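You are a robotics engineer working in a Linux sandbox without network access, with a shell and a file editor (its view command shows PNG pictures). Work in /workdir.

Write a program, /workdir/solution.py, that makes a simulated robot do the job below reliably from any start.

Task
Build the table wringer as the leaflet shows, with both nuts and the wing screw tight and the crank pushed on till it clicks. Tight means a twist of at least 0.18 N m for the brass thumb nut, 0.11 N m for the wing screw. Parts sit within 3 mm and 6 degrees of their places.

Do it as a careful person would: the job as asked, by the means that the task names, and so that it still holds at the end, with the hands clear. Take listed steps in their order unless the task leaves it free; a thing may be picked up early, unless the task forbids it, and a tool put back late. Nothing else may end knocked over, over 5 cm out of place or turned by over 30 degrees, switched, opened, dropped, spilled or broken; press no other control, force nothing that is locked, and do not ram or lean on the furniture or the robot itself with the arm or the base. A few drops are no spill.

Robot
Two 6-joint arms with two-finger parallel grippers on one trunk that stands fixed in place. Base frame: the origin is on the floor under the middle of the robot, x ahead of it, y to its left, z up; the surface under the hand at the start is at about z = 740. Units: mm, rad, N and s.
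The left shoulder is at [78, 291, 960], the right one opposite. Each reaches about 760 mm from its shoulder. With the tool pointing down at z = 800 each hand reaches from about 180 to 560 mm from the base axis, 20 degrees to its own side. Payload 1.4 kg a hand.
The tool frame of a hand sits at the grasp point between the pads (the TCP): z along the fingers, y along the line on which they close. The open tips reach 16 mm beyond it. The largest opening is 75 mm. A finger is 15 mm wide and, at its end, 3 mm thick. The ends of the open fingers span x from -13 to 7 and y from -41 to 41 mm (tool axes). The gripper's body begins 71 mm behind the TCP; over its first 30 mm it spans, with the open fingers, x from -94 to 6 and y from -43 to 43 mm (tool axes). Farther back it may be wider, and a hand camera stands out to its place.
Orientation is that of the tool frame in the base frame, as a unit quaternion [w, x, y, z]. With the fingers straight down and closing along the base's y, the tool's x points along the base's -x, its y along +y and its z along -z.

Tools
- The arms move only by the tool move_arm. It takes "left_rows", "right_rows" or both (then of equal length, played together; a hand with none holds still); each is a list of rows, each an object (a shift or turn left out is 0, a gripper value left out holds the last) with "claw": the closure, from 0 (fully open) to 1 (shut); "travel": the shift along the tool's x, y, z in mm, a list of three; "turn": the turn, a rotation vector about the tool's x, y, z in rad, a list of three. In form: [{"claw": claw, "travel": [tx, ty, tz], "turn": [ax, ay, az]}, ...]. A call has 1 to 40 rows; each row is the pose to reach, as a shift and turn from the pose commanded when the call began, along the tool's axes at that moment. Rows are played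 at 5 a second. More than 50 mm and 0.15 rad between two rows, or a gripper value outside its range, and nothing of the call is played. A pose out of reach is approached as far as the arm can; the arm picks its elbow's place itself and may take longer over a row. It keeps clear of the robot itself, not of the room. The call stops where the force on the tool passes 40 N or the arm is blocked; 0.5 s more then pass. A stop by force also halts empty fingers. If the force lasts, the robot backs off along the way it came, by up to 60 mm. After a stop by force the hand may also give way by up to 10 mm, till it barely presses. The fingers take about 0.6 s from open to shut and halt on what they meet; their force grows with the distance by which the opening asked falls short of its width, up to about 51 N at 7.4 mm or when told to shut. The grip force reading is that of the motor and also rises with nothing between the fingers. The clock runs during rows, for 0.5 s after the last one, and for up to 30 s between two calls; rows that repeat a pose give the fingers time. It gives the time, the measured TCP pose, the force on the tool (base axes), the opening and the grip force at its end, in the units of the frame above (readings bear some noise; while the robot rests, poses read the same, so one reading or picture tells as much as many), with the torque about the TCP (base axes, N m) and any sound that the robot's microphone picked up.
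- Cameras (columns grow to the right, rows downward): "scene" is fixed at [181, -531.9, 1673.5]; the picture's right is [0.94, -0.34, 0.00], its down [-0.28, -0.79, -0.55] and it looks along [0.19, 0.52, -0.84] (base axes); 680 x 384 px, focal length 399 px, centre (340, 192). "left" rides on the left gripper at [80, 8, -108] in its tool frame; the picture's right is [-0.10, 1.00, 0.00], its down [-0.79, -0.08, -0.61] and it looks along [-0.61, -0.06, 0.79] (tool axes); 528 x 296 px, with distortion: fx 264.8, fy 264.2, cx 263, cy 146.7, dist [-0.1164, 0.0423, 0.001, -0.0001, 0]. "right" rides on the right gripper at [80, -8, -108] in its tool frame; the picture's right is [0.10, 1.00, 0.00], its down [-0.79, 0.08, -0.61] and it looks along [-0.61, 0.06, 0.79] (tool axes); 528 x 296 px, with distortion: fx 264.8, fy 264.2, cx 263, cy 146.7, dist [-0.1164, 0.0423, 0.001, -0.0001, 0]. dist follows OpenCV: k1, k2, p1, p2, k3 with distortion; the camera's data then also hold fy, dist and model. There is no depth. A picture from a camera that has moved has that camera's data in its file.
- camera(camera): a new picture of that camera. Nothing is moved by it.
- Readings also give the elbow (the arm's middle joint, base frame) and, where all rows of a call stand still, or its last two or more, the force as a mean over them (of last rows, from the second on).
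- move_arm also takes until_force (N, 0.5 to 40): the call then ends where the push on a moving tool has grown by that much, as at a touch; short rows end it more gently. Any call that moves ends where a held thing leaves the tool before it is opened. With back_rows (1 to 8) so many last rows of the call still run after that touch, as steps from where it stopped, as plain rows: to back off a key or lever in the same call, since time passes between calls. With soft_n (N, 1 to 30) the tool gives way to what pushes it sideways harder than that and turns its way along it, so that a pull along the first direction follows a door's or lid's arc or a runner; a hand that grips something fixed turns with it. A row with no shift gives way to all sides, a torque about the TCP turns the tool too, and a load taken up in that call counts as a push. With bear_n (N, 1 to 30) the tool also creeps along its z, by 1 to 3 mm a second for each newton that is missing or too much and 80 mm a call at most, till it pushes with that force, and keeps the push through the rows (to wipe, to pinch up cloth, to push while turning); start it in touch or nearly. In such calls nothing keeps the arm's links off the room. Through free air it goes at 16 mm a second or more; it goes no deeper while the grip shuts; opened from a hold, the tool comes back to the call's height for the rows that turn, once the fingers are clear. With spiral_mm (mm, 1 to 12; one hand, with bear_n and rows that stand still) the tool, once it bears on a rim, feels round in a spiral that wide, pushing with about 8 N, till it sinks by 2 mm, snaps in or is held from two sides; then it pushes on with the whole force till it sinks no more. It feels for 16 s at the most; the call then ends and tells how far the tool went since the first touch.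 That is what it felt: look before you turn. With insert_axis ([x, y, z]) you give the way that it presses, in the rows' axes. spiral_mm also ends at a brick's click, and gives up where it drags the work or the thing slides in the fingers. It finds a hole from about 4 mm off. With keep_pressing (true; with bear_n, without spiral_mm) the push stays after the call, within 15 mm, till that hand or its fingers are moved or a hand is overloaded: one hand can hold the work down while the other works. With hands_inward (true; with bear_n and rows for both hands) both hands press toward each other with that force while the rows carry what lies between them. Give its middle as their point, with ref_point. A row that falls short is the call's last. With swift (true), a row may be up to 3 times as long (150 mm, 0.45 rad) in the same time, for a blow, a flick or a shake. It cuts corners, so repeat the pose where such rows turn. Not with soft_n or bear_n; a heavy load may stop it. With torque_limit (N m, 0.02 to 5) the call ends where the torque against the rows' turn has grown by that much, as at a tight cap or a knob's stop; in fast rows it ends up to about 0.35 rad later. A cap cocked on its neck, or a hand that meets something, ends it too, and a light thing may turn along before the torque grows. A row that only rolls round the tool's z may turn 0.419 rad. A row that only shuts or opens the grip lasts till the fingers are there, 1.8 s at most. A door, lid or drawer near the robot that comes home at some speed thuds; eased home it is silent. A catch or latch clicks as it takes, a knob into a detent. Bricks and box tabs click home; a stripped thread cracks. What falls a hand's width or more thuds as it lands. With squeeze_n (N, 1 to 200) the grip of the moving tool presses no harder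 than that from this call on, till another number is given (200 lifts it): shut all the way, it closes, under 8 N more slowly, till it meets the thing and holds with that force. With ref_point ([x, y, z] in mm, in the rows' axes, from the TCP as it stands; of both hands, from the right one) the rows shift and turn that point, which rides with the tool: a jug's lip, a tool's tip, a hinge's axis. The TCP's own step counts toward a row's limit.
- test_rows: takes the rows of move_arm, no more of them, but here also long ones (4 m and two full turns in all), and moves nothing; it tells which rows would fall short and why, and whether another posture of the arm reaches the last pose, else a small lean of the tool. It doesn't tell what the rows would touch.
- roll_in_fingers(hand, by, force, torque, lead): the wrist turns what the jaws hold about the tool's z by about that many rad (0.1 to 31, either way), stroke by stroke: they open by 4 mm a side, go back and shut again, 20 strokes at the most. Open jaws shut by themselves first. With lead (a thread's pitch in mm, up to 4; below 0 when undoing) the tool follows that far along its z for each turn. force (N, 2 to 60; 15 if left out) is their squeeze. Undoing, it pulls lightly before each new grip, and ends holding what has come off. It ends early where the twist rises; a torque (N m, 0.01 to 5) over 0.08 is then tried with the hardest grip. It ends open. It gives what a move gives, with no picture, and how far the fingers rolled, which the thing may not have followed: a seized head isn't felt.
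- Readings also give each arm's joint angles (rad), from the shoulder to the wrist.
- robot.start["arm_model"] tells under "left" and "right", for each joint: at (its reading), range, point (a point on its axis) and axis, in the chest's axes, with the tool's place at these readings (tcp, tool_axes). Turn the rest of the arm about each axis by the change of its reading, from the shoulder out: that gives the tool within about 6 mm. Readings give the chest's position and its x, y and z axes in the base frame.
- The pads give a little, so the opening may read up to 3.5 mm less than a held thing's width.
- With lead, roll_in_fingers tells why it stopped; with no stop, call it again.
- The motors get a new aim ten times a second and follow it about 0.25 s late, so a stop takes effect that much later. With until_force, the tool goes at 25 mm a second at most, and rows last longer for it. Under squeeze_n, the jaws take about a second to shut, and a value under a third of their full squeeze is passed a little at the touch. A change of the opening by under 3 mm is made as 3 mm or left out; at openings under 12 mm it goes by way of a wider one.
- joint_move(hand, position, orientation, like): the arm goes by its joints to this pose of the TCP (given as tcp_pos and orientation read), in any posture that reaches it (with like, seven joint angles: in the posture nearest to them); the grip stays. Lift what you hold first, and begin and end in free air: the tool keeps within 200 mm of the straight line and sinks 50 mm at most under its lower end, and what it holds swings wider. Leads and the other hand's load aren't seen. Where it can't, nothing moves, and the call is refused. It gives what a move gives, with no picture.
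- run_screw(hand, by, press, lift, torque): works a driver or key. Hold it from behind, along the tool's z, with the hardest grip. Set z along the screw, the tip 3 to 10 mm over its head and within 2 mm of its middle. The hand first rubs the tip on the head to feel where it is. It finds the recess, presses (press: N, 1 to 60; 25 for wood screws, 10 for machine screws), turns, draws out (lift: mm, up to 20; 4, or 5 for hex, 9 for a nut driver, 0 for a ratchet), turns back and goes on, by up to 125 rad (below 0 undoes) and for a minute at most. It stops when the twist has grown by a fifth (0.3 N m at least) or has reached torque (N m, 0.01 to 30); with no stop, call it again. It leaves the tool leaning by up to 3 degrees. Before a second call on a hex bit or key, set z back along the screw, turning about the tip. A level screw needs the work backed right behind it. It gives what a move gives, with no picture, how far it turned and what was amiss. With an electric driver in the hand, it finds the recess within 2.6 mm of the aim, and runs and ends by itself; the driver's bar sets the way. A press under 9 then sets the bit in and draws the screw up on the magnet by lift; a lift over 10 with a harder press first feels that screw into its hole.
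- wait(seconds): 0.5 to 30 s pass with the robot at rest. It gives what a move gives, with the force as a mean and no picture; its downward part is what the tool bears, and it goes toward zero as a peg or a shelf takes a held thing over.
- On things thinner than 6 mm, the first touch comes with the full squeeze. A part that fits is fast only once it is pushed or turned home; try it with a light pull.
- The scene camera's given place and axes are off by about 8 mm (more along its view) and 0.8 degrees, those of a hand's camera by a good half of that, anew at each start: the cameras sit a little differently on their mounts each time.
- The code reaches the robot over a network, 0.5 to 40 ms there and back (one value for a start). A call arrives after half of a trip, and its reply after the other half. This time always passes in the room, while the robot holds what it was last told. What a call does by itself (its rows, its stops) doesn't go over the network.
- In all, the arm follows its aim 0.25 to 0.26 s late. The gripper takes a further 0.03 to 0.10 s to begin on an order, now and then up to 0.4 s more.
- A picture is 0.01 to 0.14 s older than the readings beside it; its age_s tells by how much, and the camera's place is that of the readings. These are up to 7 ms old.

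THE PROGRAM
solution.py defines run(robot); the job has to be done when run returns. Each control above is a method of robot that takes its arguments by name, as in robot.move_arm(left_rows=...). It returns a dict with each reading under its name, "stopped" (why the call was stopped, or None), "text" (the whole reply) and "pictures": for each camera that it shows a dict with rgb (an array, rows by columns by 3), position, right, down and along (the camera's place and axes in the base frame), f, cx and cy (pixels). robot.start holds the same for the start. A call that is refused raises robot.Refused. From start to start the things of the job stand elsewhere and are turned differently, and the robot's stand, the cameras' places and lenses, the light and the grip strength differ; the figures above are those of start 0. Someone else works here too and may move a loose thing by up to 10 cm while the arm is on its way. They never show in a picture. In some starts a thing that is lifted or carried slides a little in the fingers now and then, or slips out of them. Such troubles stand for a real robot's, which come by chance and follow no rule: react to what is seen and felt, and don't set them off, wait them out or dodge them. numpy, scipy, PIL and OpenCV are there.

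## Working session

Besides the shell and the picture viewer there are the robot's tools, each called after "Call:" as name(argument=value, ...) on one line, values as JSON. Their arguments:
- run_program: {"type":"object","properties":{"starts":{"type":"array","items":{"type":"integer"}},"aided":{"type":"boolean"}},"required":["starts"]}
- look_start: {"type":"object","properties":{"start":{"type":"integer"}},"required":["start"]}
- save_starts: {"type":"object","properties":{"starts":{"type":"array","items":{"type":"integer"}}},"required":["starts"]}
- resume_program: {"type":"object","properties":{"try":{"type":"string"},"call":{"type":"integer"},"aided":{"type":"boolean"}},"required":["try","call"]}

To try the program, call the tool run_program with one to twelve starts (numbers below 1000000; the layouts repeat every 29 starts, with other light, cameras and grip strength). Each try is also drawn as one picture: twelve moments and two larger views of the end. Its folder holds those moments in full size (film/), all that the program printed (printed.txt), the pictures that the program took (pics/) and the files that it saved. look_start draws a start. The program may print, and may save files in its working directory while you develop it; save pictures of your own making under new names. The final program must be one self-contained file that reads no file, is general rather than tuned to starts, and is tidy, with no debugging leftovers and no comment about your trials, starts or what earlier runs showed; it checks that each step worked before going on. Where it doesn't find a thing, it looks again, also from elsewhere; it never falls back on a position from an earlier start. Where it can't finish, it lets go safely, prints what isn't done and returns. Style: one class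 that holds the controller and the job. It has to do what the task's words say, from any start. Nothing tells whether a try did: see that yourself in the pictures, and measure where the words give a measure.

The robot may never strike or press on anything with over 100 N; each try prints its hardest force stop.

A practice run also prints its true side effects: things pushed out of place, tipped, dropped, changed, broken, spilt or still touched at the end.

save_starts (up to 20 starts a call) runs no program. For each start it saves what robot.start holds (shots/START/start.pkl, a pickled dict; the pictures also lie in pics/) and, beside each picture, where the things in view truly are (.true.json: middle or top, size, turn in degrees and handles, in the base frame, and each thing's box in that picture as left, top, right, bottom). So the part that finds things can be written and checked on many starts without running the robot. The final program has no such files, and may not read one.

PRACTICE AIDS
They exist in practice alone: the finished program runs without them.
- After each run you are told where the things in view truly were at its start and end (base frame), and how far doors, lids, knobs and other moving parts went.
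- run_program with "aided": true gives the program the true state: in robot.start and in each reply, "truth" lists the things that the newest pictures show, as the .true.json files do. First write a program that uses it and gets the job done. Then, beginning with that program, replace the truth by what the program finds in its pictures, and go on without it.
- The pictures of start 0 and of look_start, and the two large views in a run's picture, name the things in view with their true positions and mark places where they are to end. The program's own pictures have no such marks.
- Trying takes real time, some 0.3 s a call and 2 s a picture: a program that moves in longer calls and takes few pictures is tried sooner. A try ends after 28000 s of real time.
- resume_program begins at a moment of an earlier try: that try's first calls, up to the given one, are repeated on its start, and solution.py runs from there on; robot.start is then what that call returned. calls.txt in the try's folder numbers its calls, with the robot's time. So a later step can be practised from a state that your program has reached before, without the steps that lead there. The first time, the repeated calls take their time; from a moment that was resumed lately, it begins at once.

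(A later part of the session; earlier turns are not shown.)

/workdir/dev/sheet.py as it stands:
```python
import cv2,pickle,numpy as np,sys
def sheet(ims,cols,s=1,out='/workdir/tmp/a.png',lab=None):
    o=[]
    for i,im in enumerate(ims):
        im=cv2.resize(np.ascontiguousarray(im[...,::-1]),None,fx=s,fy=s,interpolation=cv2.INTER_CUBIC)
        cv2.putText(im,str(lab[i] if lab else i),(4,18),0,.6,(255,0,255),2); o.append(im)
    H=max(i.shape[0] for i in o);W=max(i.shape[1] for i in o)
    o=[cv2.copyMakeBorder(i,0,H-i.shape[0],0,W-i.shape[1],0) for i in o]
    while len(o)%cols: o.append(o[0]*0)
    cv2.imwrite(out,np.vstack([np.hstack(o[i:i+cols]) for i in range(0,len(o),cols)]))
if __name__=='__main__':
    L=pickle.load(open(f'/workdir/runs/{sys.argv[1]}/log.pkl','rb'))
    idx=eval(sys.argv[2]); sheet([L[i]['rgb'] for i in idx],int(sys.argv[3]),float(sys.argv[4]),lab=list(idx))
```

```bash
cd /workdir; cat src/l_hands.py src/n_job.py; cat dev/hooks.py dev/s8.py
```

```text
    # -- picking up and putting down ------------------------------------------------------------

    def approach(self, hand, target, tolerance=1.2, tries=3, step=4.0):
        """Goes slowly to a pose, and makes up for what the readings say is missing."""
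        if not self.move(hand, target, step, hold=1):
            raise Setback(f"the {hand} hand was stopped: {self.reply['stopped']}")
        for _ in range(tries):
            miss = target[:3, 3] - self.tool(hand)[:3, 3]
            if norm(miss) < tolerance:
                break
            self.play(hand, [shift(0.6 * miss * min(1, 4 / norm(miss))) @ self.order[hand]], hold=1)

    def pick(self, thing, leg):
        hand, width = leg.hand, GRIPS[thing.kind].width
        turn = inv(leg.start.pose) @ leg.start.poses[leg.first]

        def target():
            return thing.pose @ turn @ leg.grip

        openings = np.minimum(width + np.array([24, 17, 10]), OPEN)
        room = [self.clearance(hand, np.array([target(), self.backed(target(), 20)]), w, [thing]).min()
                for w in openings]
        opening = openings[np.argmax(np.minimum(room, 5))]
        self.travel(hand, self.backed(target(), 40), opening)
        self.find_again(thing, hand)
        self.move(hand, self.backed(target(), 16), 12, hold=0)
        self.approach(hand, target(), 1.8, 2)
        self.set_fingers(hand, 0)
        if not width - 4.5 < self.width(hand) < width + 2.5:
            self.set_fingers(hand, opening)
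            self.move(hand, self.backed(target(), 40), 10)
            self.doubt(thing, 6, 0.1)
            raise Setback(f"the grip on the {thing.kind} missed")
        held = inv(self.tool(hand)) @ thing.pose @ turn
        slip = untwist(held @ leg.grip) * (1, 0, 1, 0, 1, 0)
        thing.held = thing.gripped = twist(slip) @ inv(leg.grip)
        thing.hand, thing.seat, thing.origin, self.load[hand] = hand, None, leg, thing
        self.move(hand, shift(leg.start.way[1:]) @ target(), [8] + [20] * (len(leg.start.way) - 2))
        self.check_load(hand, self.look(hand))

    def tug(self, thing):
        """Brings a thing that has no proper grip to a better place, by a rough hold."""
        if not self.rough_hold(thing):
            raise Setback(f"the {thing.kind} is out of reach")
        hand, tool = self.rough_hold(thing)
        opening, pressed, grip = TUGS[thing.kind].width, thing.kind in FLAT_THINGS, inv(thing.pose) @ tool
        lift = 60 if thing.model.radius < 70 else 0
        way = self.tug_way(thing, hand, tool, lift)
        self.travel(hand, self.backed(tool, 35), opening)
        self.find_again(thing, hand)
        tool = thing.pose @ grip
        self.move(hand, self.backed(tool, 14), 12, hold=0)
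        self.approach(hand, tool, 1.8, 2)
        if pressed:
            tool = shift(0, 0, -5 - self.clearance(hand, tool[None], opening, alone=True)[0]) @ tool
        else:
            self.set_fingers(hand, 0)
        if self.width(hand) > 0.6 or thing.kind == "pan":
            self.move(hand, shift([(0, 0, lift), way + (0, 0, lift), way]) @ tool, (6, 10, 6))
            thing.pose = shift(way) @ thing.pose
        self.set_fingers(hand, opening)
        self.move(hand, self.backed(self.truly(hand, self.order[hand]), np.array([[15], [70]])), (6, 15))
        thing.lost = True
        self.collect([self.look(hand)])
        self.recover()

    def find_again(self, thing, hand):
        """Measures the thing that a hand is about to take."""
        self.settle(hand)
        self.loosen(thing, 1.5, 1.5 / thing.model.radius)
        if not self.locate(self.look(hand), thing, 0.65, insist=True).good:
            thing.lost = True
            raise Setback(f"the {thing.kind} is not where it was")

    def check_load(self, hand, pic):
        """Finds how the thing sits in the fingers."""
        thing, back = self.load[hand], inv(self.mount[hand])
        J = untwist(inv(thing.gripped) @ twist(1e-4 * np.eye(6)) @ thing.gripped).T / 1e-4
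        spread = J @ np.diag(np.array([1.5, 0.3, 1.2, 0.012, 0.04, 0.012]) ** 2) @ J.T
        fit = fit_edges(pic, thing.model, back @ thing.gripped, spread, start=back @ thing.held,
                        reaches=(5, 3, 2.5))
        if fit.share < 0.75:
            x, z, turn = grid(np.arange(-9, 9.1, 1.5), np.arange(-4.5, 15.1, 1.5),
                              np.arange(-12, 12.1, 1.5) / min(thing.model.radius, 60))
            slides = inv(thing.held) @ shift(x, 0, z) @ about((0, 0, 8), spin("y", turn)) @ thing.held
            other = seek(pic, thing.model, back @ thing.held, slides, spread)
            if other.share > max(fit.share + 0.15, 0.65):
                fit, thing.gripped = other, self.mount[hand] @ other.T
        if fit.share > 0.6:
            thing.held = self.mount[hand] @ fit.T
        return fit

    def let_go(self, hand, pose, slack, doubt=(2.0, 0.03)):
        """Opens the fingers and draws back; the thing is then expected at a pose."""
        thing = self.load[hand]
        self.set_fingers(hand, self.width(hand) + slack + 2)
        thing.pose, thing.hand, self.load[hand] = pose, None, None
        self.doubt(thing, *doubt)
        tool = self.truly(hand, self.order[hand])
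        self.move(hand, [self.backed(tool, 14), self.backed(tool, 38)], [6, 15], hold=1)

    def set_down(self, thing, place, pose):
        hand = thing.hand
        self.travel(hand, shift(place.way[-1]) @ pose @ inv(thing.held))
        self.settle(hand)
        pic = self.look(hand)
        self.check_load(hand, pic)
        target = pose @ inv(thing.held)
        self.move(hand, shift(0, 0, 12) @ target, 12, hold=0)
        self.move(hand, shift(0, 0, -1) @ target, 4, hold=1)
        self.let_go(hand, place.pose, 10, (3, 0.05))
        self.locate(self.look(hand), thing)

    def seat_target(self, thing, leg, spot):
        """A function that gives the tool's pose for any distance of the part from its seat."""
        turn = inv(leg.end.pose) @ leg.end.ends[leg.last]
        return lambda mm: self.frame.pose @ shift(mm * spot.axis) @ spot.pose @ turn @ inv(thing.held)

    def line_up(self, thing, leg, spot):
        """Holds a part just short of where it may catch, by what the camera shows of both."""
        hand, target, mm = leg.hand, self.seat_target(thing, leg, spot), spot.touches[0] + 4
        for _ in range(2):
            self.settle(hand)
            pic = self.look(hand)
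            self.check_load(hand, pic)
            self.anchor(pic)
            gap = self.gap_to(hand, target(mm), spot)
            if gap > 16:
                self.move(hand, [target(mm + gap), target(mm + 10)], 12, hold=0)
            self.approach(hand, target(mm), 0.9)
            if gap < 20:
                break
        return target

    def gap_to(self, hand, tool, spot):
        """How far the tool is short of a pose, along the way into a seat."""
        return (self.tool(hand) - tool)[:3, 3] @ self.frame.pose[:3, :3] @ spot.axis

    # -- putting parts in -----------------------------------------------------------------------

    def bring(self, thing, goal):
        """Picks a thing up with a grip that suits its goal, if need be by way of other places."""
        for _ in range(8):
            if np.isinf(self.pick_cost(thing)):
                self.tug(thing)
                continue
            leg = self.plan(thing, goal)[0]
            self.pick(thing, leg)
            if leg.end is goal:
                return leg
            self.set_down(thing, leg.end, leg.end.poses[leg.last])
        raise Setback(f"the {thing.kind} does not get nearer to its place")

    def lower(self, hand, target, spot, mm, step):
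        """Brings a part down to so far from its seat; tells whether it got there."""
        self.move(hand, target(mm), step, hold=1)
        return self.gap_to(hand, target(mm), spot) < 4.5

    def wiggle(self, hand, target, spot, mm):
        """Presses a part lightly on what stops it, and moves it round in a spiral."""
        stop = self.gap_to(hand, target(0), spot)
        t = np.linspace(0, 1, 30)
        across = np.c_[np.cos(6 * np.pi * t), np.sin(6 * np.pi * t)] * (2 + 4 * t[:, None])
        shifts = across @ np.roll(np.diag(spot.axis * 0 + 1), -1 - spot.axis.argmax(), 0)[:2]
        self.move(hand, shift(shifts @ self.frame.pose[:3, :3].T) @ target(max(stop - 5, mm - 1)), 10, hold=0)
        return self.lower(hand, target, spot, mm, 3)

    def insert(self, thing, leg, spot):
        """Leads a part past each point at which it may catch, and lets go of it."""
        hand, drop = leg.hand, norm((leg.end.poses - leg.end.ends)[leg.last][:3, 3])
        end = drop if drop else spot.rest - 1.5
        levels = [max(touch - 9, end) for touch in spot.touches if touch > end]
        self.travel(hand, self.seat_target(thing, leg, spot)(spot.free))
        for attempt in range(4):
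            target = self.line_up(thing, leg, spot)
            for mm in levels + [end]:
                if self.gap_to(hand, target(mm), spot) > 16:
                    self.move(hand, target(mm + 11), 8, hold=0)
                if not (self.lower(hand, target, spot, mm, 3) or self.wiggle(hand, target, spot, mm)):
                    break
            else:
                pose = target(spot.rest) @ thing.held
                self.let_go(hand, pose, leg.end.slack)
                return self.attach(thing, spot, pose)
            self.move(hand, target(spot.touches[0] + 6), 6)
        self.move(hand, target(spot.free), 10)
        raise Setback(f"the {thing.kind} does not go in")

    def gauge(self, pic, thing, heights):
        """How far a part is from its seat, trying some distances; None if it does not show."""
        self.anchor(pic)
        back, others = inv(self.eye(pic)), self.occluders(pic, thing)
        seat = self.frame.pose @ thing.seat.pose
        axis, now = self.frame.pose[:3, :3] @ thing.seat.axis, (thing.pose - seat)[:3, 3]
        turns = np.arange(-45, 45, 5) * DEG if thing.kind == "screw" else 0
        x, y, z, turn = grid((-1.5, 0, 1.5), (-1.5, 0, 1.5), np.arange(-4, 4.1), turns)
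        spread, best = np.diag([1.0] * 3 + [(1 / thing.model.radius) ** 2] * 3), (0.6, None)
        for k, height in enumerate(heights):
            T = back @ shift((height - now @ axis) * axis) @ thing.pose
            fit = seek(pic, thing.model, T, shift(x, y, z) @ spin("z", turn), spread, others)
            if fit.count >= 12:
                best = max(best, (fit.share - 0.1 * (k > 0), fit), key=lambda b: b[0])
            if best[0] > 0.75:
                break
        if best[1] is None:
            return None
        pose = inv(back) @ best[1].T
        height = (pose - seat)[:3, 3] @ axis
        thing.pose = (shift((height - now @ axis) * axis) @ thing.pose
                      @ spin("z", yaw_of(inv(thing.pose) @ pose) * (thing.kind == "screw")))
        return height

    def inspect(self, thing, hand):
        """How far a part is from its seat, by one or more pictures."""
        spot = thing.seat
        heights = np.r_[spot.rest, np.arange(spot.rest + 8, spot.touches[0] + 4, 8)]
        points = apply(thing.pose, thing.model.points)
        for _ in range(3):
            height = self.gauge(self.look(hand), thing, heights)
            if height is not None:
                return height
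            hand, tool = self.viewpoint(points, np.ones(len(points)))
            self.travel(hand, tool, 5)
        return None

    def turning(self, thing, spot):
        """The hand, the grip and the range of angles with which a nut or screw is best turned."""
        thread, choices = THREADS[thing.kind], []
        angles = np.arange(144) * 5 * DEG
        for hand, tilt in product(HANDS, (0, 10, 20, 30)):
            grip = grips([(0, 0, thread.height)], (0,), (tilt,), 0, (thread.depth,)).poses[0]
            tools = self.frame.pose @ spot.pose @ spin("z", angles[:72]) @ grip
            good = self.reach(hand, np.stack([tools, shift(0, 0, spot.rest) @ tools])).min(0) > 0.07
            if good.any():
                good[good] = self.clearance(hand, tools[good], thread.opening, [thing], alone=True) > 4
                runs = np.flatnonzero(np.r_[True, ~np.tile(good, 2), True]) - 1
                k = np.diff(runs).argmax()
                low, high = angles[runs[k] + 1], angles[runs[k + 1] - 1]
                arc = min(high - low, np.pi)
                arc -= (arc + 1e-6) % thread.sector - 1e-6
                choices.append(Record(hand=hand, grip=grip, arc=arc, low=(low + high - arc) / 2,
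                                      merit=arc / DEG - tilt))
        best = max(choices, key=lambda choice: choice.merit, default=None)
        return best if best and best.arc > 85 * DEG else None

    def tighten(self, thing, spot):
        """Turns a nut or screw down, stroke by stroke, till it resists with the twist asked for."""
        thread, way = THREADS[thing.kind], self.turning(thing, spot)
        if way is None:
            raise Setback(f"no hand can turn the {thing.kind}")
        hand, high = way.hand, way.low + way.arc + 0.05

        def tools(angles):
            at = shift(thing.pose[:3, 3]) @ spin("z", yaw_of(self.frame.pose) + angles)
            return at @ way.grip

        def arc(a, b, step):
            return self.aim(hand, tools(np.linspace(a, b, int(abs(b - a) / step) + 2)[1:]))

        def first_angle():
            return high - (high - yaw_of(inv(self.frame.pose) @ thing.pose)) % thread.sector

        lifts = np.array([35, 25, 15, 8])
        lift = lifts[np.argmax(self.reach(hand, self.backed(tools(high), lifts[:, None])) > 0.03)]
        self.travel(hand, self.backed(tools(high), lift), thread.opening)
        self.settle(hand)
        self.gauge(self.look(hand), thing, [self.height(thing)])
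        self.approach(hand, tools(high), 2, 1, 8)
        angle, friction = high, []
        for stroke in range(int((self.height(thing) + 6) / PITCH * 2 * np.pi / way.arc)):
            if stroke % 5 == 4:
                self.gauge(self.look(hand), thing, [self.height(thing)])
            start = first_angle()
            self.play(hand, arc(angle, start, 0.26), hold=1, swift=True)
            self.set_fingers(hand, 0, squeeze_n=30)
            step = 0.13 if self.height(thing) > 2 else 0.08
            free = self.play(hand, arc(start, way.low, step), hold=0, torque_limit=0.15)
            angle = way.low
            if free:
                friction.append(self.reply[hand + "_torque"][2])
            else:
                angle = yaw_of(self.tool(hand) @ inv(tools(angle))) + angle
                angle = way.low + wrap(angle - way.low - way.arc / 2) + way.arc / 2
            enough, twists = np.clip(np.median(friction + [0.1]), 0.05, 0.2) + thread.twist, [0]
            while min(twists[-2:]) < enough and angle > way.low - 0.1 and not free:
                angle -= 0.05
                self.move(hand, tools(angle), hold=1)
                twists.append(self.reply[hand + "_torque"][2])
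            self.set_fingers(hand, thread.opening, squeeze_n=200)
            sunk = min(PITCH * (start - angle) / 2 / np.pi, max(self.height(thing), 0))
            thing.pose = shift(0, 0, -sunk) @ thing.pose @ spin("z", angle - start)
            if min(twists[-2:]) >= enough:
                self.move(hand, self.backed(tools(angle), lift), 8)
                return
        self.move(hand, self.backed(tools(angle), lift), 8)
        raise Setback(f"the {thing.kind} does not get tight")

    def height(self, thing):
        """How far a part in the frame is known to be from its seat."""
        return apply(inv(self.frame.pose), thing.pose[:3, 3]) @ thing.seat.axis - (
            thing.seat.pose[:3, 3] @ thing.seat.axis)

    def install(self, spot):
        """Brings one part to its seat, and sees to it that it sits there."""
        thing = next((thing for thing in self.things if thing.seat is spot), None)
        if thing is None:
            loose = [thing for thing in self.all_of(spot.kind) if not thing.seat]
            thing = min(loose, key=self.pick_cost)
            leg = self.bring(thing, self.seating(spot))
            self.insert(thing, leg, spot)
            self.inspect(thing, leg.hand)
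        if spot.kind in THREADS:
            self.tighten(thing, spot)

    # -- the job --------------------------------------------------------------------------------

    def recover(self):
        """Puts back what a hand holds, and looks for what has fallen or was moved."""
        for thing in filter(None, self.load.values()):
            self.set_down(thing, thing.origin.start, thing.origin.start.poses[thing.origin.first])
        lost = [thing.pose[:3, 3] for thing in self.things if thing.lost]
        if lost:
            away = norm(CELLS[:, None, :2] - np.array(lost)[:, :2]).min(1)
            self.comb(np.exp(-(away / 110) ** 2) + 0.03 * np.exp(-(away / 350) ** 2), [], 12)

    def persist(self, action, *arguments, tries=5):
        """Does a step; after a setback it puts things in order and begins the step anew."""
        for attempt in range(1, tries + 1):
            try:
                self.recover()
                return action(*arguments)
            except Setback as setback:
                print(f"Setback: {setback}.")
                if attempt == tries:
                    raise
# development hooks, appended to the concatenated source
import pickle as _pk, time as _t, os as _os, traceback as _tb, glob as _glob
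np.set_printoptions(suppress=True,precision=1,linewidth=200)
class _Count:
    def __init__(s,r,n): s._r=r; s.n=n; s.Refused=r.Refused; s.start=r.start; s.truth=None
    def __getattr__(s,k):
        f=getattr(s._r,k)
        def g(**a):
            s.n+=1; r=f(**a); s.truth=r.get('truth') or s.truth; return r
        return g
class _P(_pk.Pickler):
    def persistent_id(s,o):
        if isinstance(o,Record):
            for k,m in SHAPES.items():
                if o is m: return k
            for i,st in enumerate(STEPS):
                for j,m in enumerate(st):
                    if o is m: return (i,j)
class _U(_pk.Unpickler):
    def persistent_load(s,k): return SHAPES[k] if isinstance(k,str) else STEPS[k[0]][k[1]]
def LOG(*a):
    with open('log.txt','a') as f: print(*a,file=f)
def dd(T): v=untwist(T); return f'{v[:3]} {v[3:]/DEG}'
class Dev(Wringer):
    def __init__(s,robot,ck=None):
        s.npic=0; s.last=None
        if ck:
            s.__dict__.update(_U(open(ck,'rb')).load()); s.robot=_Count(robot,s.n); s.npic=0
        else: super().__init__(_Count(robot,0))
        s.t0=_t.process_time()
    def log(s,*a): LOG(f"{s.robot.n} {s.reply['time']:.0f}s",*a)
    def ck(s,name):
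        s.n=s.robot.n; d={k:v for k,v in s.__dict__.items() if k not in('robot','last')}; d['reply']={k:v for k,v in s.reply.items() if k not in('pictures',)}
        _P(open(f'ck{s.n:04d}_{name}.pkl','wb')).dump(d); s.log('CK',name,f'cpu {_t.process_time()-s.t0:.0f}')
    def call(s,c,**a):
        r=super().call(c,**a); t=r['text']
        if r['stopped'] or c!='move_arm' or 'reach' in t or 'hear' in t or 'sound' in t.lower(): s.log('  >',c,'|',' '.join(l for l in t.split('\n') if not l.startswith(('left_','right_','chest','time:','left j','right j')))[:260])
        return r
    def flush(s):
        pic=s.last
        if pic is None: return
        s.last=None; im=cv2.resize((255*(pic.rgb/255.)**.8).astype('u1'),None,fx=2,fy=2,interpolation=cv2.INTER_CUBIC)
        for f in pic.fits:
            if f.count:
                for u,ok in zip(f.uv,f.edges.found): cv2.circle(im,tuple((((u+.5)*2-.5)*16).astype(int)),12,(0,255,255) if ok else (255,0,255),-1,cv2.LINE_AA,4)
        cv2.putText(im,f'{pic.n} {pic.hand}',(4,20),0,.6,(255,0,255),2); _os.makedirs('ov',exist_ok=True); cv2.imwrite(f'ov/{pic.n:04d}.jpg',im[...,::-1],[1,90])
        _P(open(f'ov/{pic.n:04d}.pkl','wb')).dump(dict(pic={**{k:v for k,v in vars(pic).items() if k not in('odds','fits','rgb')},'rgb':pic.rgb.astype('u1')},state=pic.state))
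    def snap(s): 
        import copy
        return dict(things=[copy.copy(t) for t in s.things],errors=copy.deepcopy(s.errors),cov=s.cov.astype('f4'),mount=s.mount,seen_at=dict(s.seen_at),truth=s.robot.truth)
    def look(s,h):
        s.flush(); p=super().look(h); p.fits=[]; p.n=s.robot.n; p.state=s.snap(); s.last=p; return p
    def note(s,pic,f):
        if f.count: f.uv=project(pic,apply(f.T,f.edges.points)); pic.fits.append(f)
    def measure(s,pic,th,*a,**k):
        T0=inv(s.eye(pic))@th.pose; f=super().measure(pic,th,*a,**k); s.note(pic,f)
        if s.table is not None: s.log(f'  meas {pic.n} {th.kind} share {f.share:.2f} n {f.count:.0f} sur {f.surprise:.0f} {"" if f.good else "BAD"}',dd(inv(T0)@f.T))
        return f
    def check_load(s,h,pic,*a,**k):
        th=s.load[h]; g=th.gripped; f=super().check_load(h,pic,*a,**k); s.note(pic,f); s.log(f'  load {pic.n} {th.kind} share {f.share:.2f} n {f.count:.0f} w {s.width(h)}',dd(th.held@inv(g))); return f
    def plan(s,th,goal,*a,**k):
        t=_t.process_time(); L=super().plan(th,goal,*a,**k); g=GRIPS[th.kind]
        for l in L:
            k=norm((g.poses-l.grip).reshape(-1,16)).argmin(); s.log(f'PLAN {th.kind} {l.hand} cost {l.cost:.1f} tilt {g.tilts[k]} lean {g.leans[k]} at',apply(l.grip,[0,0,9]),l.start.pose[:3,3],'->',l.end.poses[l.last][:3,3],f'cpu {_t.process_time()-t:.1f}')
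        return L
    def approach(s,h,T,*a,**k):
        n=s.robot.n; r=super().approach(h,T,*a,**k); s.log(f'  appr calls {s.robot.n-n} miss',(s.tool(h)-T)[:3,3],'F',s.reply[h+'_force']); return r
    def route(s,h,g,*a,**k):
        t=_t.process_time(); r=super().route(h,g,*a,**k); t=_t.process_time()-t
        if t>1 or r is None: s.log(f'  route cpu {t:.1f} rows',None if r is None else len(r))
        return r
    def swing(s,e,a,h,g,w):
        want=s.frame.pose@swinging(e,a,1.); s.log('SWING',e,round(a/DEG),h,w,dd(g)); super().swing(e,a,h,g,w); s.log('  frame',s.frame.pose[:2,3],round(yaw_of(s.frame.pose)/DEG),'miss',dd(inv(want)@s.frame.pose)); s.ck('swing')
    def walks(s,b):
        W=super().walks(b); s.log('walks',len(W),*[(round(float(w.cost),1),[(int(e),round(a/DEG)) for e,a in w.swings],[t.kind for t in w.in_way],w.pose[:2,3].round(),round(yaw_of(w.pose)/DEG)) for w in W[:1]]); return W
    def move(s,h,*a,**k):
        r=super().move(h,*a,**k)
        if getattr(s,'verb',0): s.log('    mv',dd(inv(s.order[h])@s.reading(h)),'dz',round((s.reading(h)-s.order[h])[2,3],1),'F',s.reply[h+'_force'],s.reply[h+'_torque'],s.width(h))
        return r
    def gauge(s,pic,th,hs):
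        global seek
        o=seek; F=[]
        def sk(*a,**k): F.append(o(*a,**k)); return F[-1]
        seek=sk; h=super().gauge(pic,th,hs); seek=o
        f=max(F,key=lambda f:f.share*(f.count>=12)); s.note(pic,f)
        s.log(f'  GAUGE {pic.n} {th.kind} h',None if h is None else round(h,1),[(round(f.share,2),round(f.count)) for f in F][:5],dd(inv(s.frame.pose@th.seat.pose)@s.eye(pic)@f.T)); return h
    def lower(s,h,t,sp,mm,st):
        r=super().lower(h,t,sp,mm,st); s.log(f'  lower to {mm:.1f} gap {s.gap_to(h,t(mm),sp):.1f} miss',(s.tool(h)-t(mm))[:3,3],'F',s.reply[h+'_force'],s.width(h)); return r
    def wiggle(s,*a): s.log('  WIGGLE'); return super().wiggle(*a)
    def recover(s):
        if any(s.load.values()) or any(t.lost for t in s.things): s.log('RECOVER')
        super().recover()
    def set_fingers(s,h,o,**k):
        if k.get('squeeze_n')==200: s.log('    end of stroke tq',s.reply[h+'_torque'][2],'F',s.reply[h+'_force'],s.width(h))
        super().set_fingers(h,o,**k)
    def install(s,sp):
        s.log('INSTALL',sp.kind,sp.pose[:3,3])
        try: super().install(sp)
        except Setback as e: s.log('SETBACK',e); raise
        s.ck(sp.kind.replace(' ','')); s.done=getattr(s,'done',0)+1
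    def job(s,upto=99):
        if s.frame is None: s.learn_cameras(); s.survey(); s.ck('survey')
        if not any(t.seat for t in s.things): s.persist(s.place_frame); s.ck('placed')
        L=[sp for st in STEPS for sp in st]; n=sum(bool(t.seat) for t in s.things)
        for sp in L[n-getattr(s,'redo',0):upto]: s.persist(s.install,sp)
    def dump(s):
        for t in s.things: s.log('   ',t.kind,apply(t.pose,t.model.middle),round(yaw_of(t.pose)/DEG),'lost' if t.lost else '')
def run(robot):
    s=Dev(robot,CK)
    try: script(s)
    except Exception: LOG(_tb.format_exc()); print(_tb.format_exc()[-600:]); s.ck('crash')
    s.flush()
def script(s):
    s.job(18)
```

```bash
cd /workdir; cat src/m_walk.py; cat dev/off.py; ls runs/025_start58 runs/025_start60 | head -120
```

```text
    # -- bringing the frame within reach --------------------------------------------------------

    def stranded(self, pose):
        """The things that the frame would screen off at a pose; None if it can't be built there."""
        kept, screened = (self.things, self.frame), []
        self.frame = thing_at("frame", pose)
        self.things = [self.frame] + [thing for thing in self.things if thing.kind in FIXTURES]
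        try:
            for spot in (spot for step in STEPS for spot in step):
                part = thing_at(spot.kind, pose @ spot.pose)
                self.things.append(part)
                costs = self.rate(part, self.seating(spot)).rated
                if costs.min() > 4.5 or (spot.kind in THREADS and not self.turning(part, spot)):
                    return None
                if spot.kind == "board" and not any(
                        (costs + self.rate(part, place).rated).min() < 8 for place in self.perches(part)):
                    return None
                screened += [thing for thing in kept[0] if thing.kind == spot.kind
                             and norm((thing.pose - pose)[:2, 3]) < 330 and np.isinf(self.pick_cost(thing))]
            return screened if all(map(self.movable, screened)) else None
        finally:
            self.things, self.frame = kept

    @staticmethod
    def movable(thing):
        """Whether a thing may be set down elsewhere; a roller would roll away."""
        return thing.kind in GRIPS and "roller" not in thing.kind

    def gaps_round_frame(self, poses, zone):
        """How far each of the things lies outside a zone of the frame at each of some poses."""
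        gaps = []
        for thing in self.things:
            points = apply(thing.pose, thing.model.points)
            points = points[points[:, 2] < TABLE + 60]
            if thing is self.frame or thing.lost or not len(points):
                gaps.append(np.full(poses.shape[:-2], FAR))
            else:
                points = points[np.unique((points[:, :2] / 15).round(), True, axis=0)[1]]
                gaps.append(outside(apply(inv(poses), points), zone).min(-1))
        return np.stack(gaps, -1)

    def least_gaps(self):
        """How near the frame may come to each thing."""
        return np.minimum(self.gaps_round_frame(self.frame.pose, FOOTPRINT) - 4, 16)

    @staticmethod
    def cheek_tools(poses, end, grips):
        """Tool poses that hold one end of the frame, for each of its poses and each grip."""
        return (poses @ spin("z", (end < 0) * np.pi))[..., None, :, :] @ grips.poses

    def walks(self, banned):
        """Series of swings that end at a station, the cheapest first."""
        fixed = np.array([not self.movable(thing) for thing in self.things])
        least, crowds = self.least_gaps(), self.gaps_round_frame(STATIONS, WORK_ZONE) <= 0
        ends, angles = grid(SIGNS, np.r_[-50:0:5, 5:51:5] * DEG)
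        motions = swinging(ends[:, None], angles[:, None], np.linspace(0, 1, 5))
        moves = [k for k in range(len(ends)) if (ends[k], angles[k]) not in banned]
        poses, paths = self.frame.pose[None], np.zeros((1, 0), int)
        touched, found = np.zeros((1, len(fixed)), bool), []
        while len(poses) and paths.shape[1] + 3 < min([walk.cost for walk in found] + [12]):
            node, move = grid(range(len(poses)), range(len(ends)) if paths.size else moves)
            new = poses[node] @ motions[move, -1]
            misses = norm(apply(new, CHEEKS)[:, None] - apply(STATIONS, CHEEKS)).sum(-1)
            ahead = (~touched * 1.0) @ (crowds * (1 + 50 * fixed)).T + touched.sum(1)[:, None]
            best, miss = np.argsort((misses / 100 + ahead[node]).min(1)), misses.min(1)
            cells = np.c_[new[:, :2, 3] / (8 + 12 * (miss[:, None] > 100)), yaw_of(new) / 0.08]
            best = best[np.sort(np.unique(cells[best].round(), True, axis=0)[1])][:600]
            sweeps = poses[node[best], None] @ motions[move[best]]
            hit = self.gaps_round_frame(sweeps[:, 1:], FOOTPRINT).min(1) < least
            good = ~hit[:, fixed].any(1) & (
                apply_planes(self.table, apply(sweeps, CHEEKS)).max((1, 2)) < -25)
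            tools = [self.cheek_tools(sweeps[good, ::2], ends[move[best[good]], None], grips)
                     for grips in CHEEK_GRIPS]
            tools = shift(0, 0, HEAVE) @ np.concatenate(tools, 2)
            good[good] = np.max([inverse(hand, tools)[1].min(1) for hand in HANDS], (0, 2)) > 0.2
            best = best[good]
            poses, paths = new[best], np.c_[paths[node[best]], move[best]]
            touched = touched[node[best]] | hit[good]
            there = np.flatnonzero(miss[best] < 40)
            for k, hit in zip(there, self.gaps_round_frame(poses[there], WORK_ZONE) <= 0):
                if not hit[fixed].any():
                    found.append(Record(
                        swings=list(zip(ends[paths[k]], angles[paths[k]])), pose=poses[k],
                        in_way=[self.things[i] for i in np.flatnonzero(touched[k] | hit)],
                        cost=paths.shape[1] + (touched[k] | hit).sum() + miss[best[k]] / 15))
        return sorted(found, key=lambda walk: walk.cost)

    def swing_grip(self, end, angle):
        """The hand, the grip and its width that suit a swing best; None if there is none."""
        poses, choices = self.frame.pose @ swinging(end, angle, np.linspace(0, 1, 5)), []
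        for hand, grips in product(HANDS, CHEEK_GRIPS):
            tools = self.cheek_tools(poses, end, grips)
            ends = np.stack([self.backed(tools[0], 75), self.backed(tools[-1], 75)])
            margin = self.reach(hand, np.r_[shift(0, 0, HEAVE) @ tools, ends]).min(0)
            for k in np.flatnonzero(margin > 0.1):
                opening = min(grips.width + 24, OPEN)
                way = np.array([self.backed(tools[0, k], mm) for mm in (0, 20, 45, 75)])
                gap = min(self.clearance(hand, way, opening, alone=True).min(),
                          self.clearance(hand, tools[:, k], opening, [self.frame], alone=True).min())
                if gap > 4:
                    choices.append((min(margin[k], 0.35) - abs(grips.tilts[k]) / 250 + min(gap, 10) / 50,
                                    hand, inv(poses[0]) @ tools[0, k], grips.width))
        return max(choices, key=lambda choice: choice[0])[1:] if choices else None

    def swing(self, end, angle, hand, grip, width):
        """Lifts one end of the frame a little and swings it round the other."""
        opening = min(width + 24, OPEN)
        self.travel(hand, self.backed(self.frame.pose @ grip, 75), opening)
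        self.settle(hand)
        if not self.anchor(self.look(hand)):
            self.refind_frame()
            return
        tool = self.frame.pose @ grip
        self.move(hand, self.backed(tool, 16), 12, hold=0)
        self.approach(hand, tool, 2.5, 1)
        self.set_fingers(hand, 0)
        held = inv(self.tool(hand)) @ self.frame.pose
        if width - 4 < self.width(hand) < width + 6:
            way = self.frame.pose @ swinging(end, angle, np.linspace(0, 1, 9)) @ grip
            if self.move(hand, shift(0, 0, HEAVE) @ tool, 6, hold=1):
                self.move(hand, shift(0, 0, HEAVE) @ way, 12)
            rise = self.tool(hand)[2, 3] - tool[2, 3]
            self.play(hand, self.line(self.order[hand], [shift(0, 0, -rise - 6) @ self.order[hand]], 4))
        self.relax(hand)
        pose = self.tool(hand) @ held
        self.frame.pose = flat(*pose[:2, 3], yaw_of(pose))
        self.doubt(self.frame, 7, 0.06)
        self.set_fingers(hand, opening)
        self.settle(hand)
        self.move(hand, self.backed(self.truly(hand, self.order[hand]), np.array([[15], [75]])), [6, 14])
        if not self.anchor(self.look(hand)):
            self.refind_frame()

    def refind_frame(self):
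        """Looks at the frame from elsewhere."""
        points = apply(self.frame.pose, self.frame.model.points[::10])
        for attempt in range(4):
            self.doubt(self.frame, 10 + 5 * attempt, 0.08)
            hand, tool = self.viewpoint(points, np.ones(len(points)))
            if hand:
                self.travel(hand, tool, 5)
                if self.anchor(self.look(hand)):
                    return
        raise Setback("the frame is not where it should be")

    def clear_away(self, thing, walk):
        """Puts a thing where the frame will not come, and where it can be fetched later."""
        sweep, pose = [], self.frame.pose
        for end, angle in walk.swings:
            sweep += list(pose @ swinging(end, angle, np.linspace(0, 1, 5)))
            pose = sweep[-1]
        poses, gap = self.free_spots(thing, [(np.array(sweep + [pose]), FOOTPRINT), (pose[None], WORK_ZONE)])
        xy = apply(poses, thing.model.middle)[:, :2]
        spans = np.min([abs(norm(xy - shoulder(hand)[:2]) - 330) for hand in HANDS], 0)
        wish = spans + 0.25 * norm(xy - thing.pose[:2, 3]) - 3 * np.minimum(gap, 40)
        start, places = self.rate(thing, self.resting(thing, thing.pose)), []
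        for k in np.argsort(wish)[:40]:
            place, kept = self.resting(thing, poses[k]), self.frame.pose
            self.frame.pose = pose
            later = self.rate(thing, place).rated.min()
            self.frame.pose = kept
            places.append((min((self.rate(thing, place).rated + start.rated).min(), 6) + later, place))
            if places[-1][0] < 1.5:
                break
        if not places:
            raise Setback(f"there is no room for the {thing.kind}")
        place = min(places, key=lambda p: p[0])[1]
        self.set_down(thing, place, place.poses[self.bring(thing, place).last])

    def next_walk(self, banned):
        """The best walk for the frame, which may be none at all, with the things in its way."""
        def options():
            gaps = self.gaps_round_frame(self.frame.pose, WORK_ZONE)
            near = [thing for thing, gap in zip(self.things, gaps) if gap <= 0 and self.movable(thing)]
            yield Record(swings=[], pose=self.frame.pose, in_way=near)
            yield from self.walks(banned)[:15]

        for walk in options():
            screened = self.stranded(walk.pose)
            if screened is not None:
                things = list({id(thing): thing for thing in walk.in_way + screened}.values())
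                walk.in_way = [thing for thing in things if self.handy(thing)]
                if walk.swings:
                    sweep = self.frame.pose @ swinging(*walk.swings[0], np.linspace(0.25, 1, 4))
                    hit = self.gaps_round_frame(sweep, FOOTPRINT).min(0) < self.least_gaps()
                    things = [self.things[k] for k in np.flatnonzero(hit)]
                if all(any(thing is other for other in walk.in_way) for thing in things):
                    return walk
        raise Setback("no way is found to bring the frame within reach")

    def place_frame(self):
        """Walks the frame, like a cupboard, to where both arms can work on it."""
        banned = []
        for _ in range(30):
            walk = self.next_walk(banned)
            for thing in walk.in_way:
                self.clear_away(thing, walk)
            if not walk.swings:
                return
            grip = self.swing_grip(*walk.swings[0])
            banned = [] if grip else banned + walk.swings[:1]
            if grip:
                self.swing(*walk.swings[0], *grip)
        raise Setback("the frame does not come within reach")

"""offline helpers"""
import sys,pickle,glob,time,json; sys.path.insert(0,'/workdir/dev')
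exec(''.join(open(f).read() for f in sorted(glob.glob('/workdir/src/[a-y]*.py'))))
from sheet import sheet
np.set_printoptions(suppress=True,precision=2,linewidth=200)
def qpose(r,h):
    w,x,y,z=r[h+'_orientation']; T=shift(r[h+'_tcp_pos']); T[:3,:3]=Rotation.from_quat([x,y,z,w]).as_matrix(); return T
def blank():
    return Wringer(Record(start={k:v for h in HANDS for k,v in ((h+'_tcp_pos',PARKED[h][:3,3]),(h+'_orientation',np.roll(Rotation.from_matrix(PARKED[h][:3,:3]).as_quat(),1)),(h+'_width',75))}))
def offline(L,fing=None):
    s=blank()
    P=[]
    for h in HANDS:
        S=[p for p in L if p['cam']==h]
        m=np.array([inv(qpose(p['read'],h))@picture(p).given for p in S]); s.given[h]=m[0]@twist(np.median(untwist(inv(m[0])@m),0))
        s.mount[h],q=fit_mount(h,[(picture(p),p['read'][h+'_width']) for p in S[:8]])
    for p in L:
        if p['cam']=='scene': P.append(None); continue
        h=p['cam']; pic=picture(p); pic.hand=h; pic.q=inverse(h,pic.given@inv(s.given[h]))[0]; pic.hidden=hand_mask(pic,s.mount[h],p['read'][h+'_width']); pic.tag=p['tag']; pic.raw=p; P.append(pic)
    return s,P
def draw(pic,items,s=3,box=None,gam=.7,mask=False):
    im=(255*(pic.rgb/255.)**gam).astype('u1')
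    if mask: im[cv2.morphologyEx(pic.hidden.astype('u1'),cv2.MORPH_GRADIENT,np.ones((2,2)))>0]=(0,255,0)
    im=cv2.resize(im,None,fx=s,fy=s,interpolation=cv2.INTER_CUBIC)
    for i,(M,T) in enumerate(items):
        E=visible_edges(pic,M,T,[o for j,o in enumerate(items) if j!=i])
        for u in E.pixels: cv2.circle(im,tuple((((u+.5)*s-.5)*16).astype(int)),int(5*s),(255,0,255) if i%2==0 else (0,255,255),-1,cv2.LINE_AA,4)
    if box is not None: im=im[int(max(box[1],0)*s):int(box[3]*s),int(max(box[0],0)*s):int(box[2]*s)]
    return im
def crop(pic,M,T,size=330,others=()):
    u=project(pic,apply(T,M.corners)); a=np.clip(u.min(0)-8,0,[510,280]); b=np.clip(u.max(0)+8,a+10,[528,296]); im=draw(pic,[(M,T),*others],4,(*a,*b)); s=size/max(im.shape[:2]); return cv2.resize(im,None,fx=s,fy=s,interpolation=cv2.INTER_AREA)
exec(open('/workdir/dev/hooks.py').read().split('class Dev')[0].replace('precision=1','precision=2'))
def loadck(pat):
    s=Wringer.__new__(Wringer); s.__dict__.update(_U(open(glob.glob('/workdir/runs/'+pat+'*')[0],'rb')).load()); return s
def loadpic(run,n):
    d=_U(open(f'/workdir/runs/{run}/ov/{n:04d}.pkl','rb')).load(); p=Record(**d['pic']); p.rgb=p.rgb.astype('f4'); p.odds=None; return p,d['state']
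def allpics(run): return [loadpic(run,int(f[-8:-4]))[0] for f in sorted(glob.glob(f'/workdir/runs/{run}/ov/*.pkl'))]
runs/025_start58:
calls.txt
ck0044_survey.pkl
ck0089_swing.pkl
ck0118_swing.pkl
ck0131_swing.pkl
ck0157_placed.pkl
ck0250_pan.pkl
ck0275_bearing.pkl
ck0301_bearing.pkl
ck0330_woodenroller.pkl
ck0359_toproller.pkl
ck0400_block.pkl
ck0427_block.pkl
ck0451_spring.pkl
ck0474_beam.pkl
ck0514_collar.pkl
ck0535_collar.pkl
ck0655_nut.pkl
ck0763_nut.pkl
ck0966_crash.pkl
film
film.png
log.txt
ov
pics
printed.txt
solution.py

runs/025_start60:
calls.txt
ck0044_survey.pkl
ck0091_swing.pkl
ck0103_swing.pkl
ck0115_swing.pkl
ck0132_placed.pkl
ck0162_pan.pkl
ck0186_bearing.pkl
ck0217_bearing.pkl
ck0249_woodenroller.pkl
ck0274_toproller.pkl
ck0363_block.pkl
ck0411_block.pkl
ck0437_spring.pkl
ck0471_beam.pkl
ck0492_collar.pkl
ck0515_collar.pkl
ck0621_nut.pkl
ck0763_nut.pkl
ck0790_crash.pkl
film
film.png
log.txt
ov
pics
printed.txt
solution.py
```

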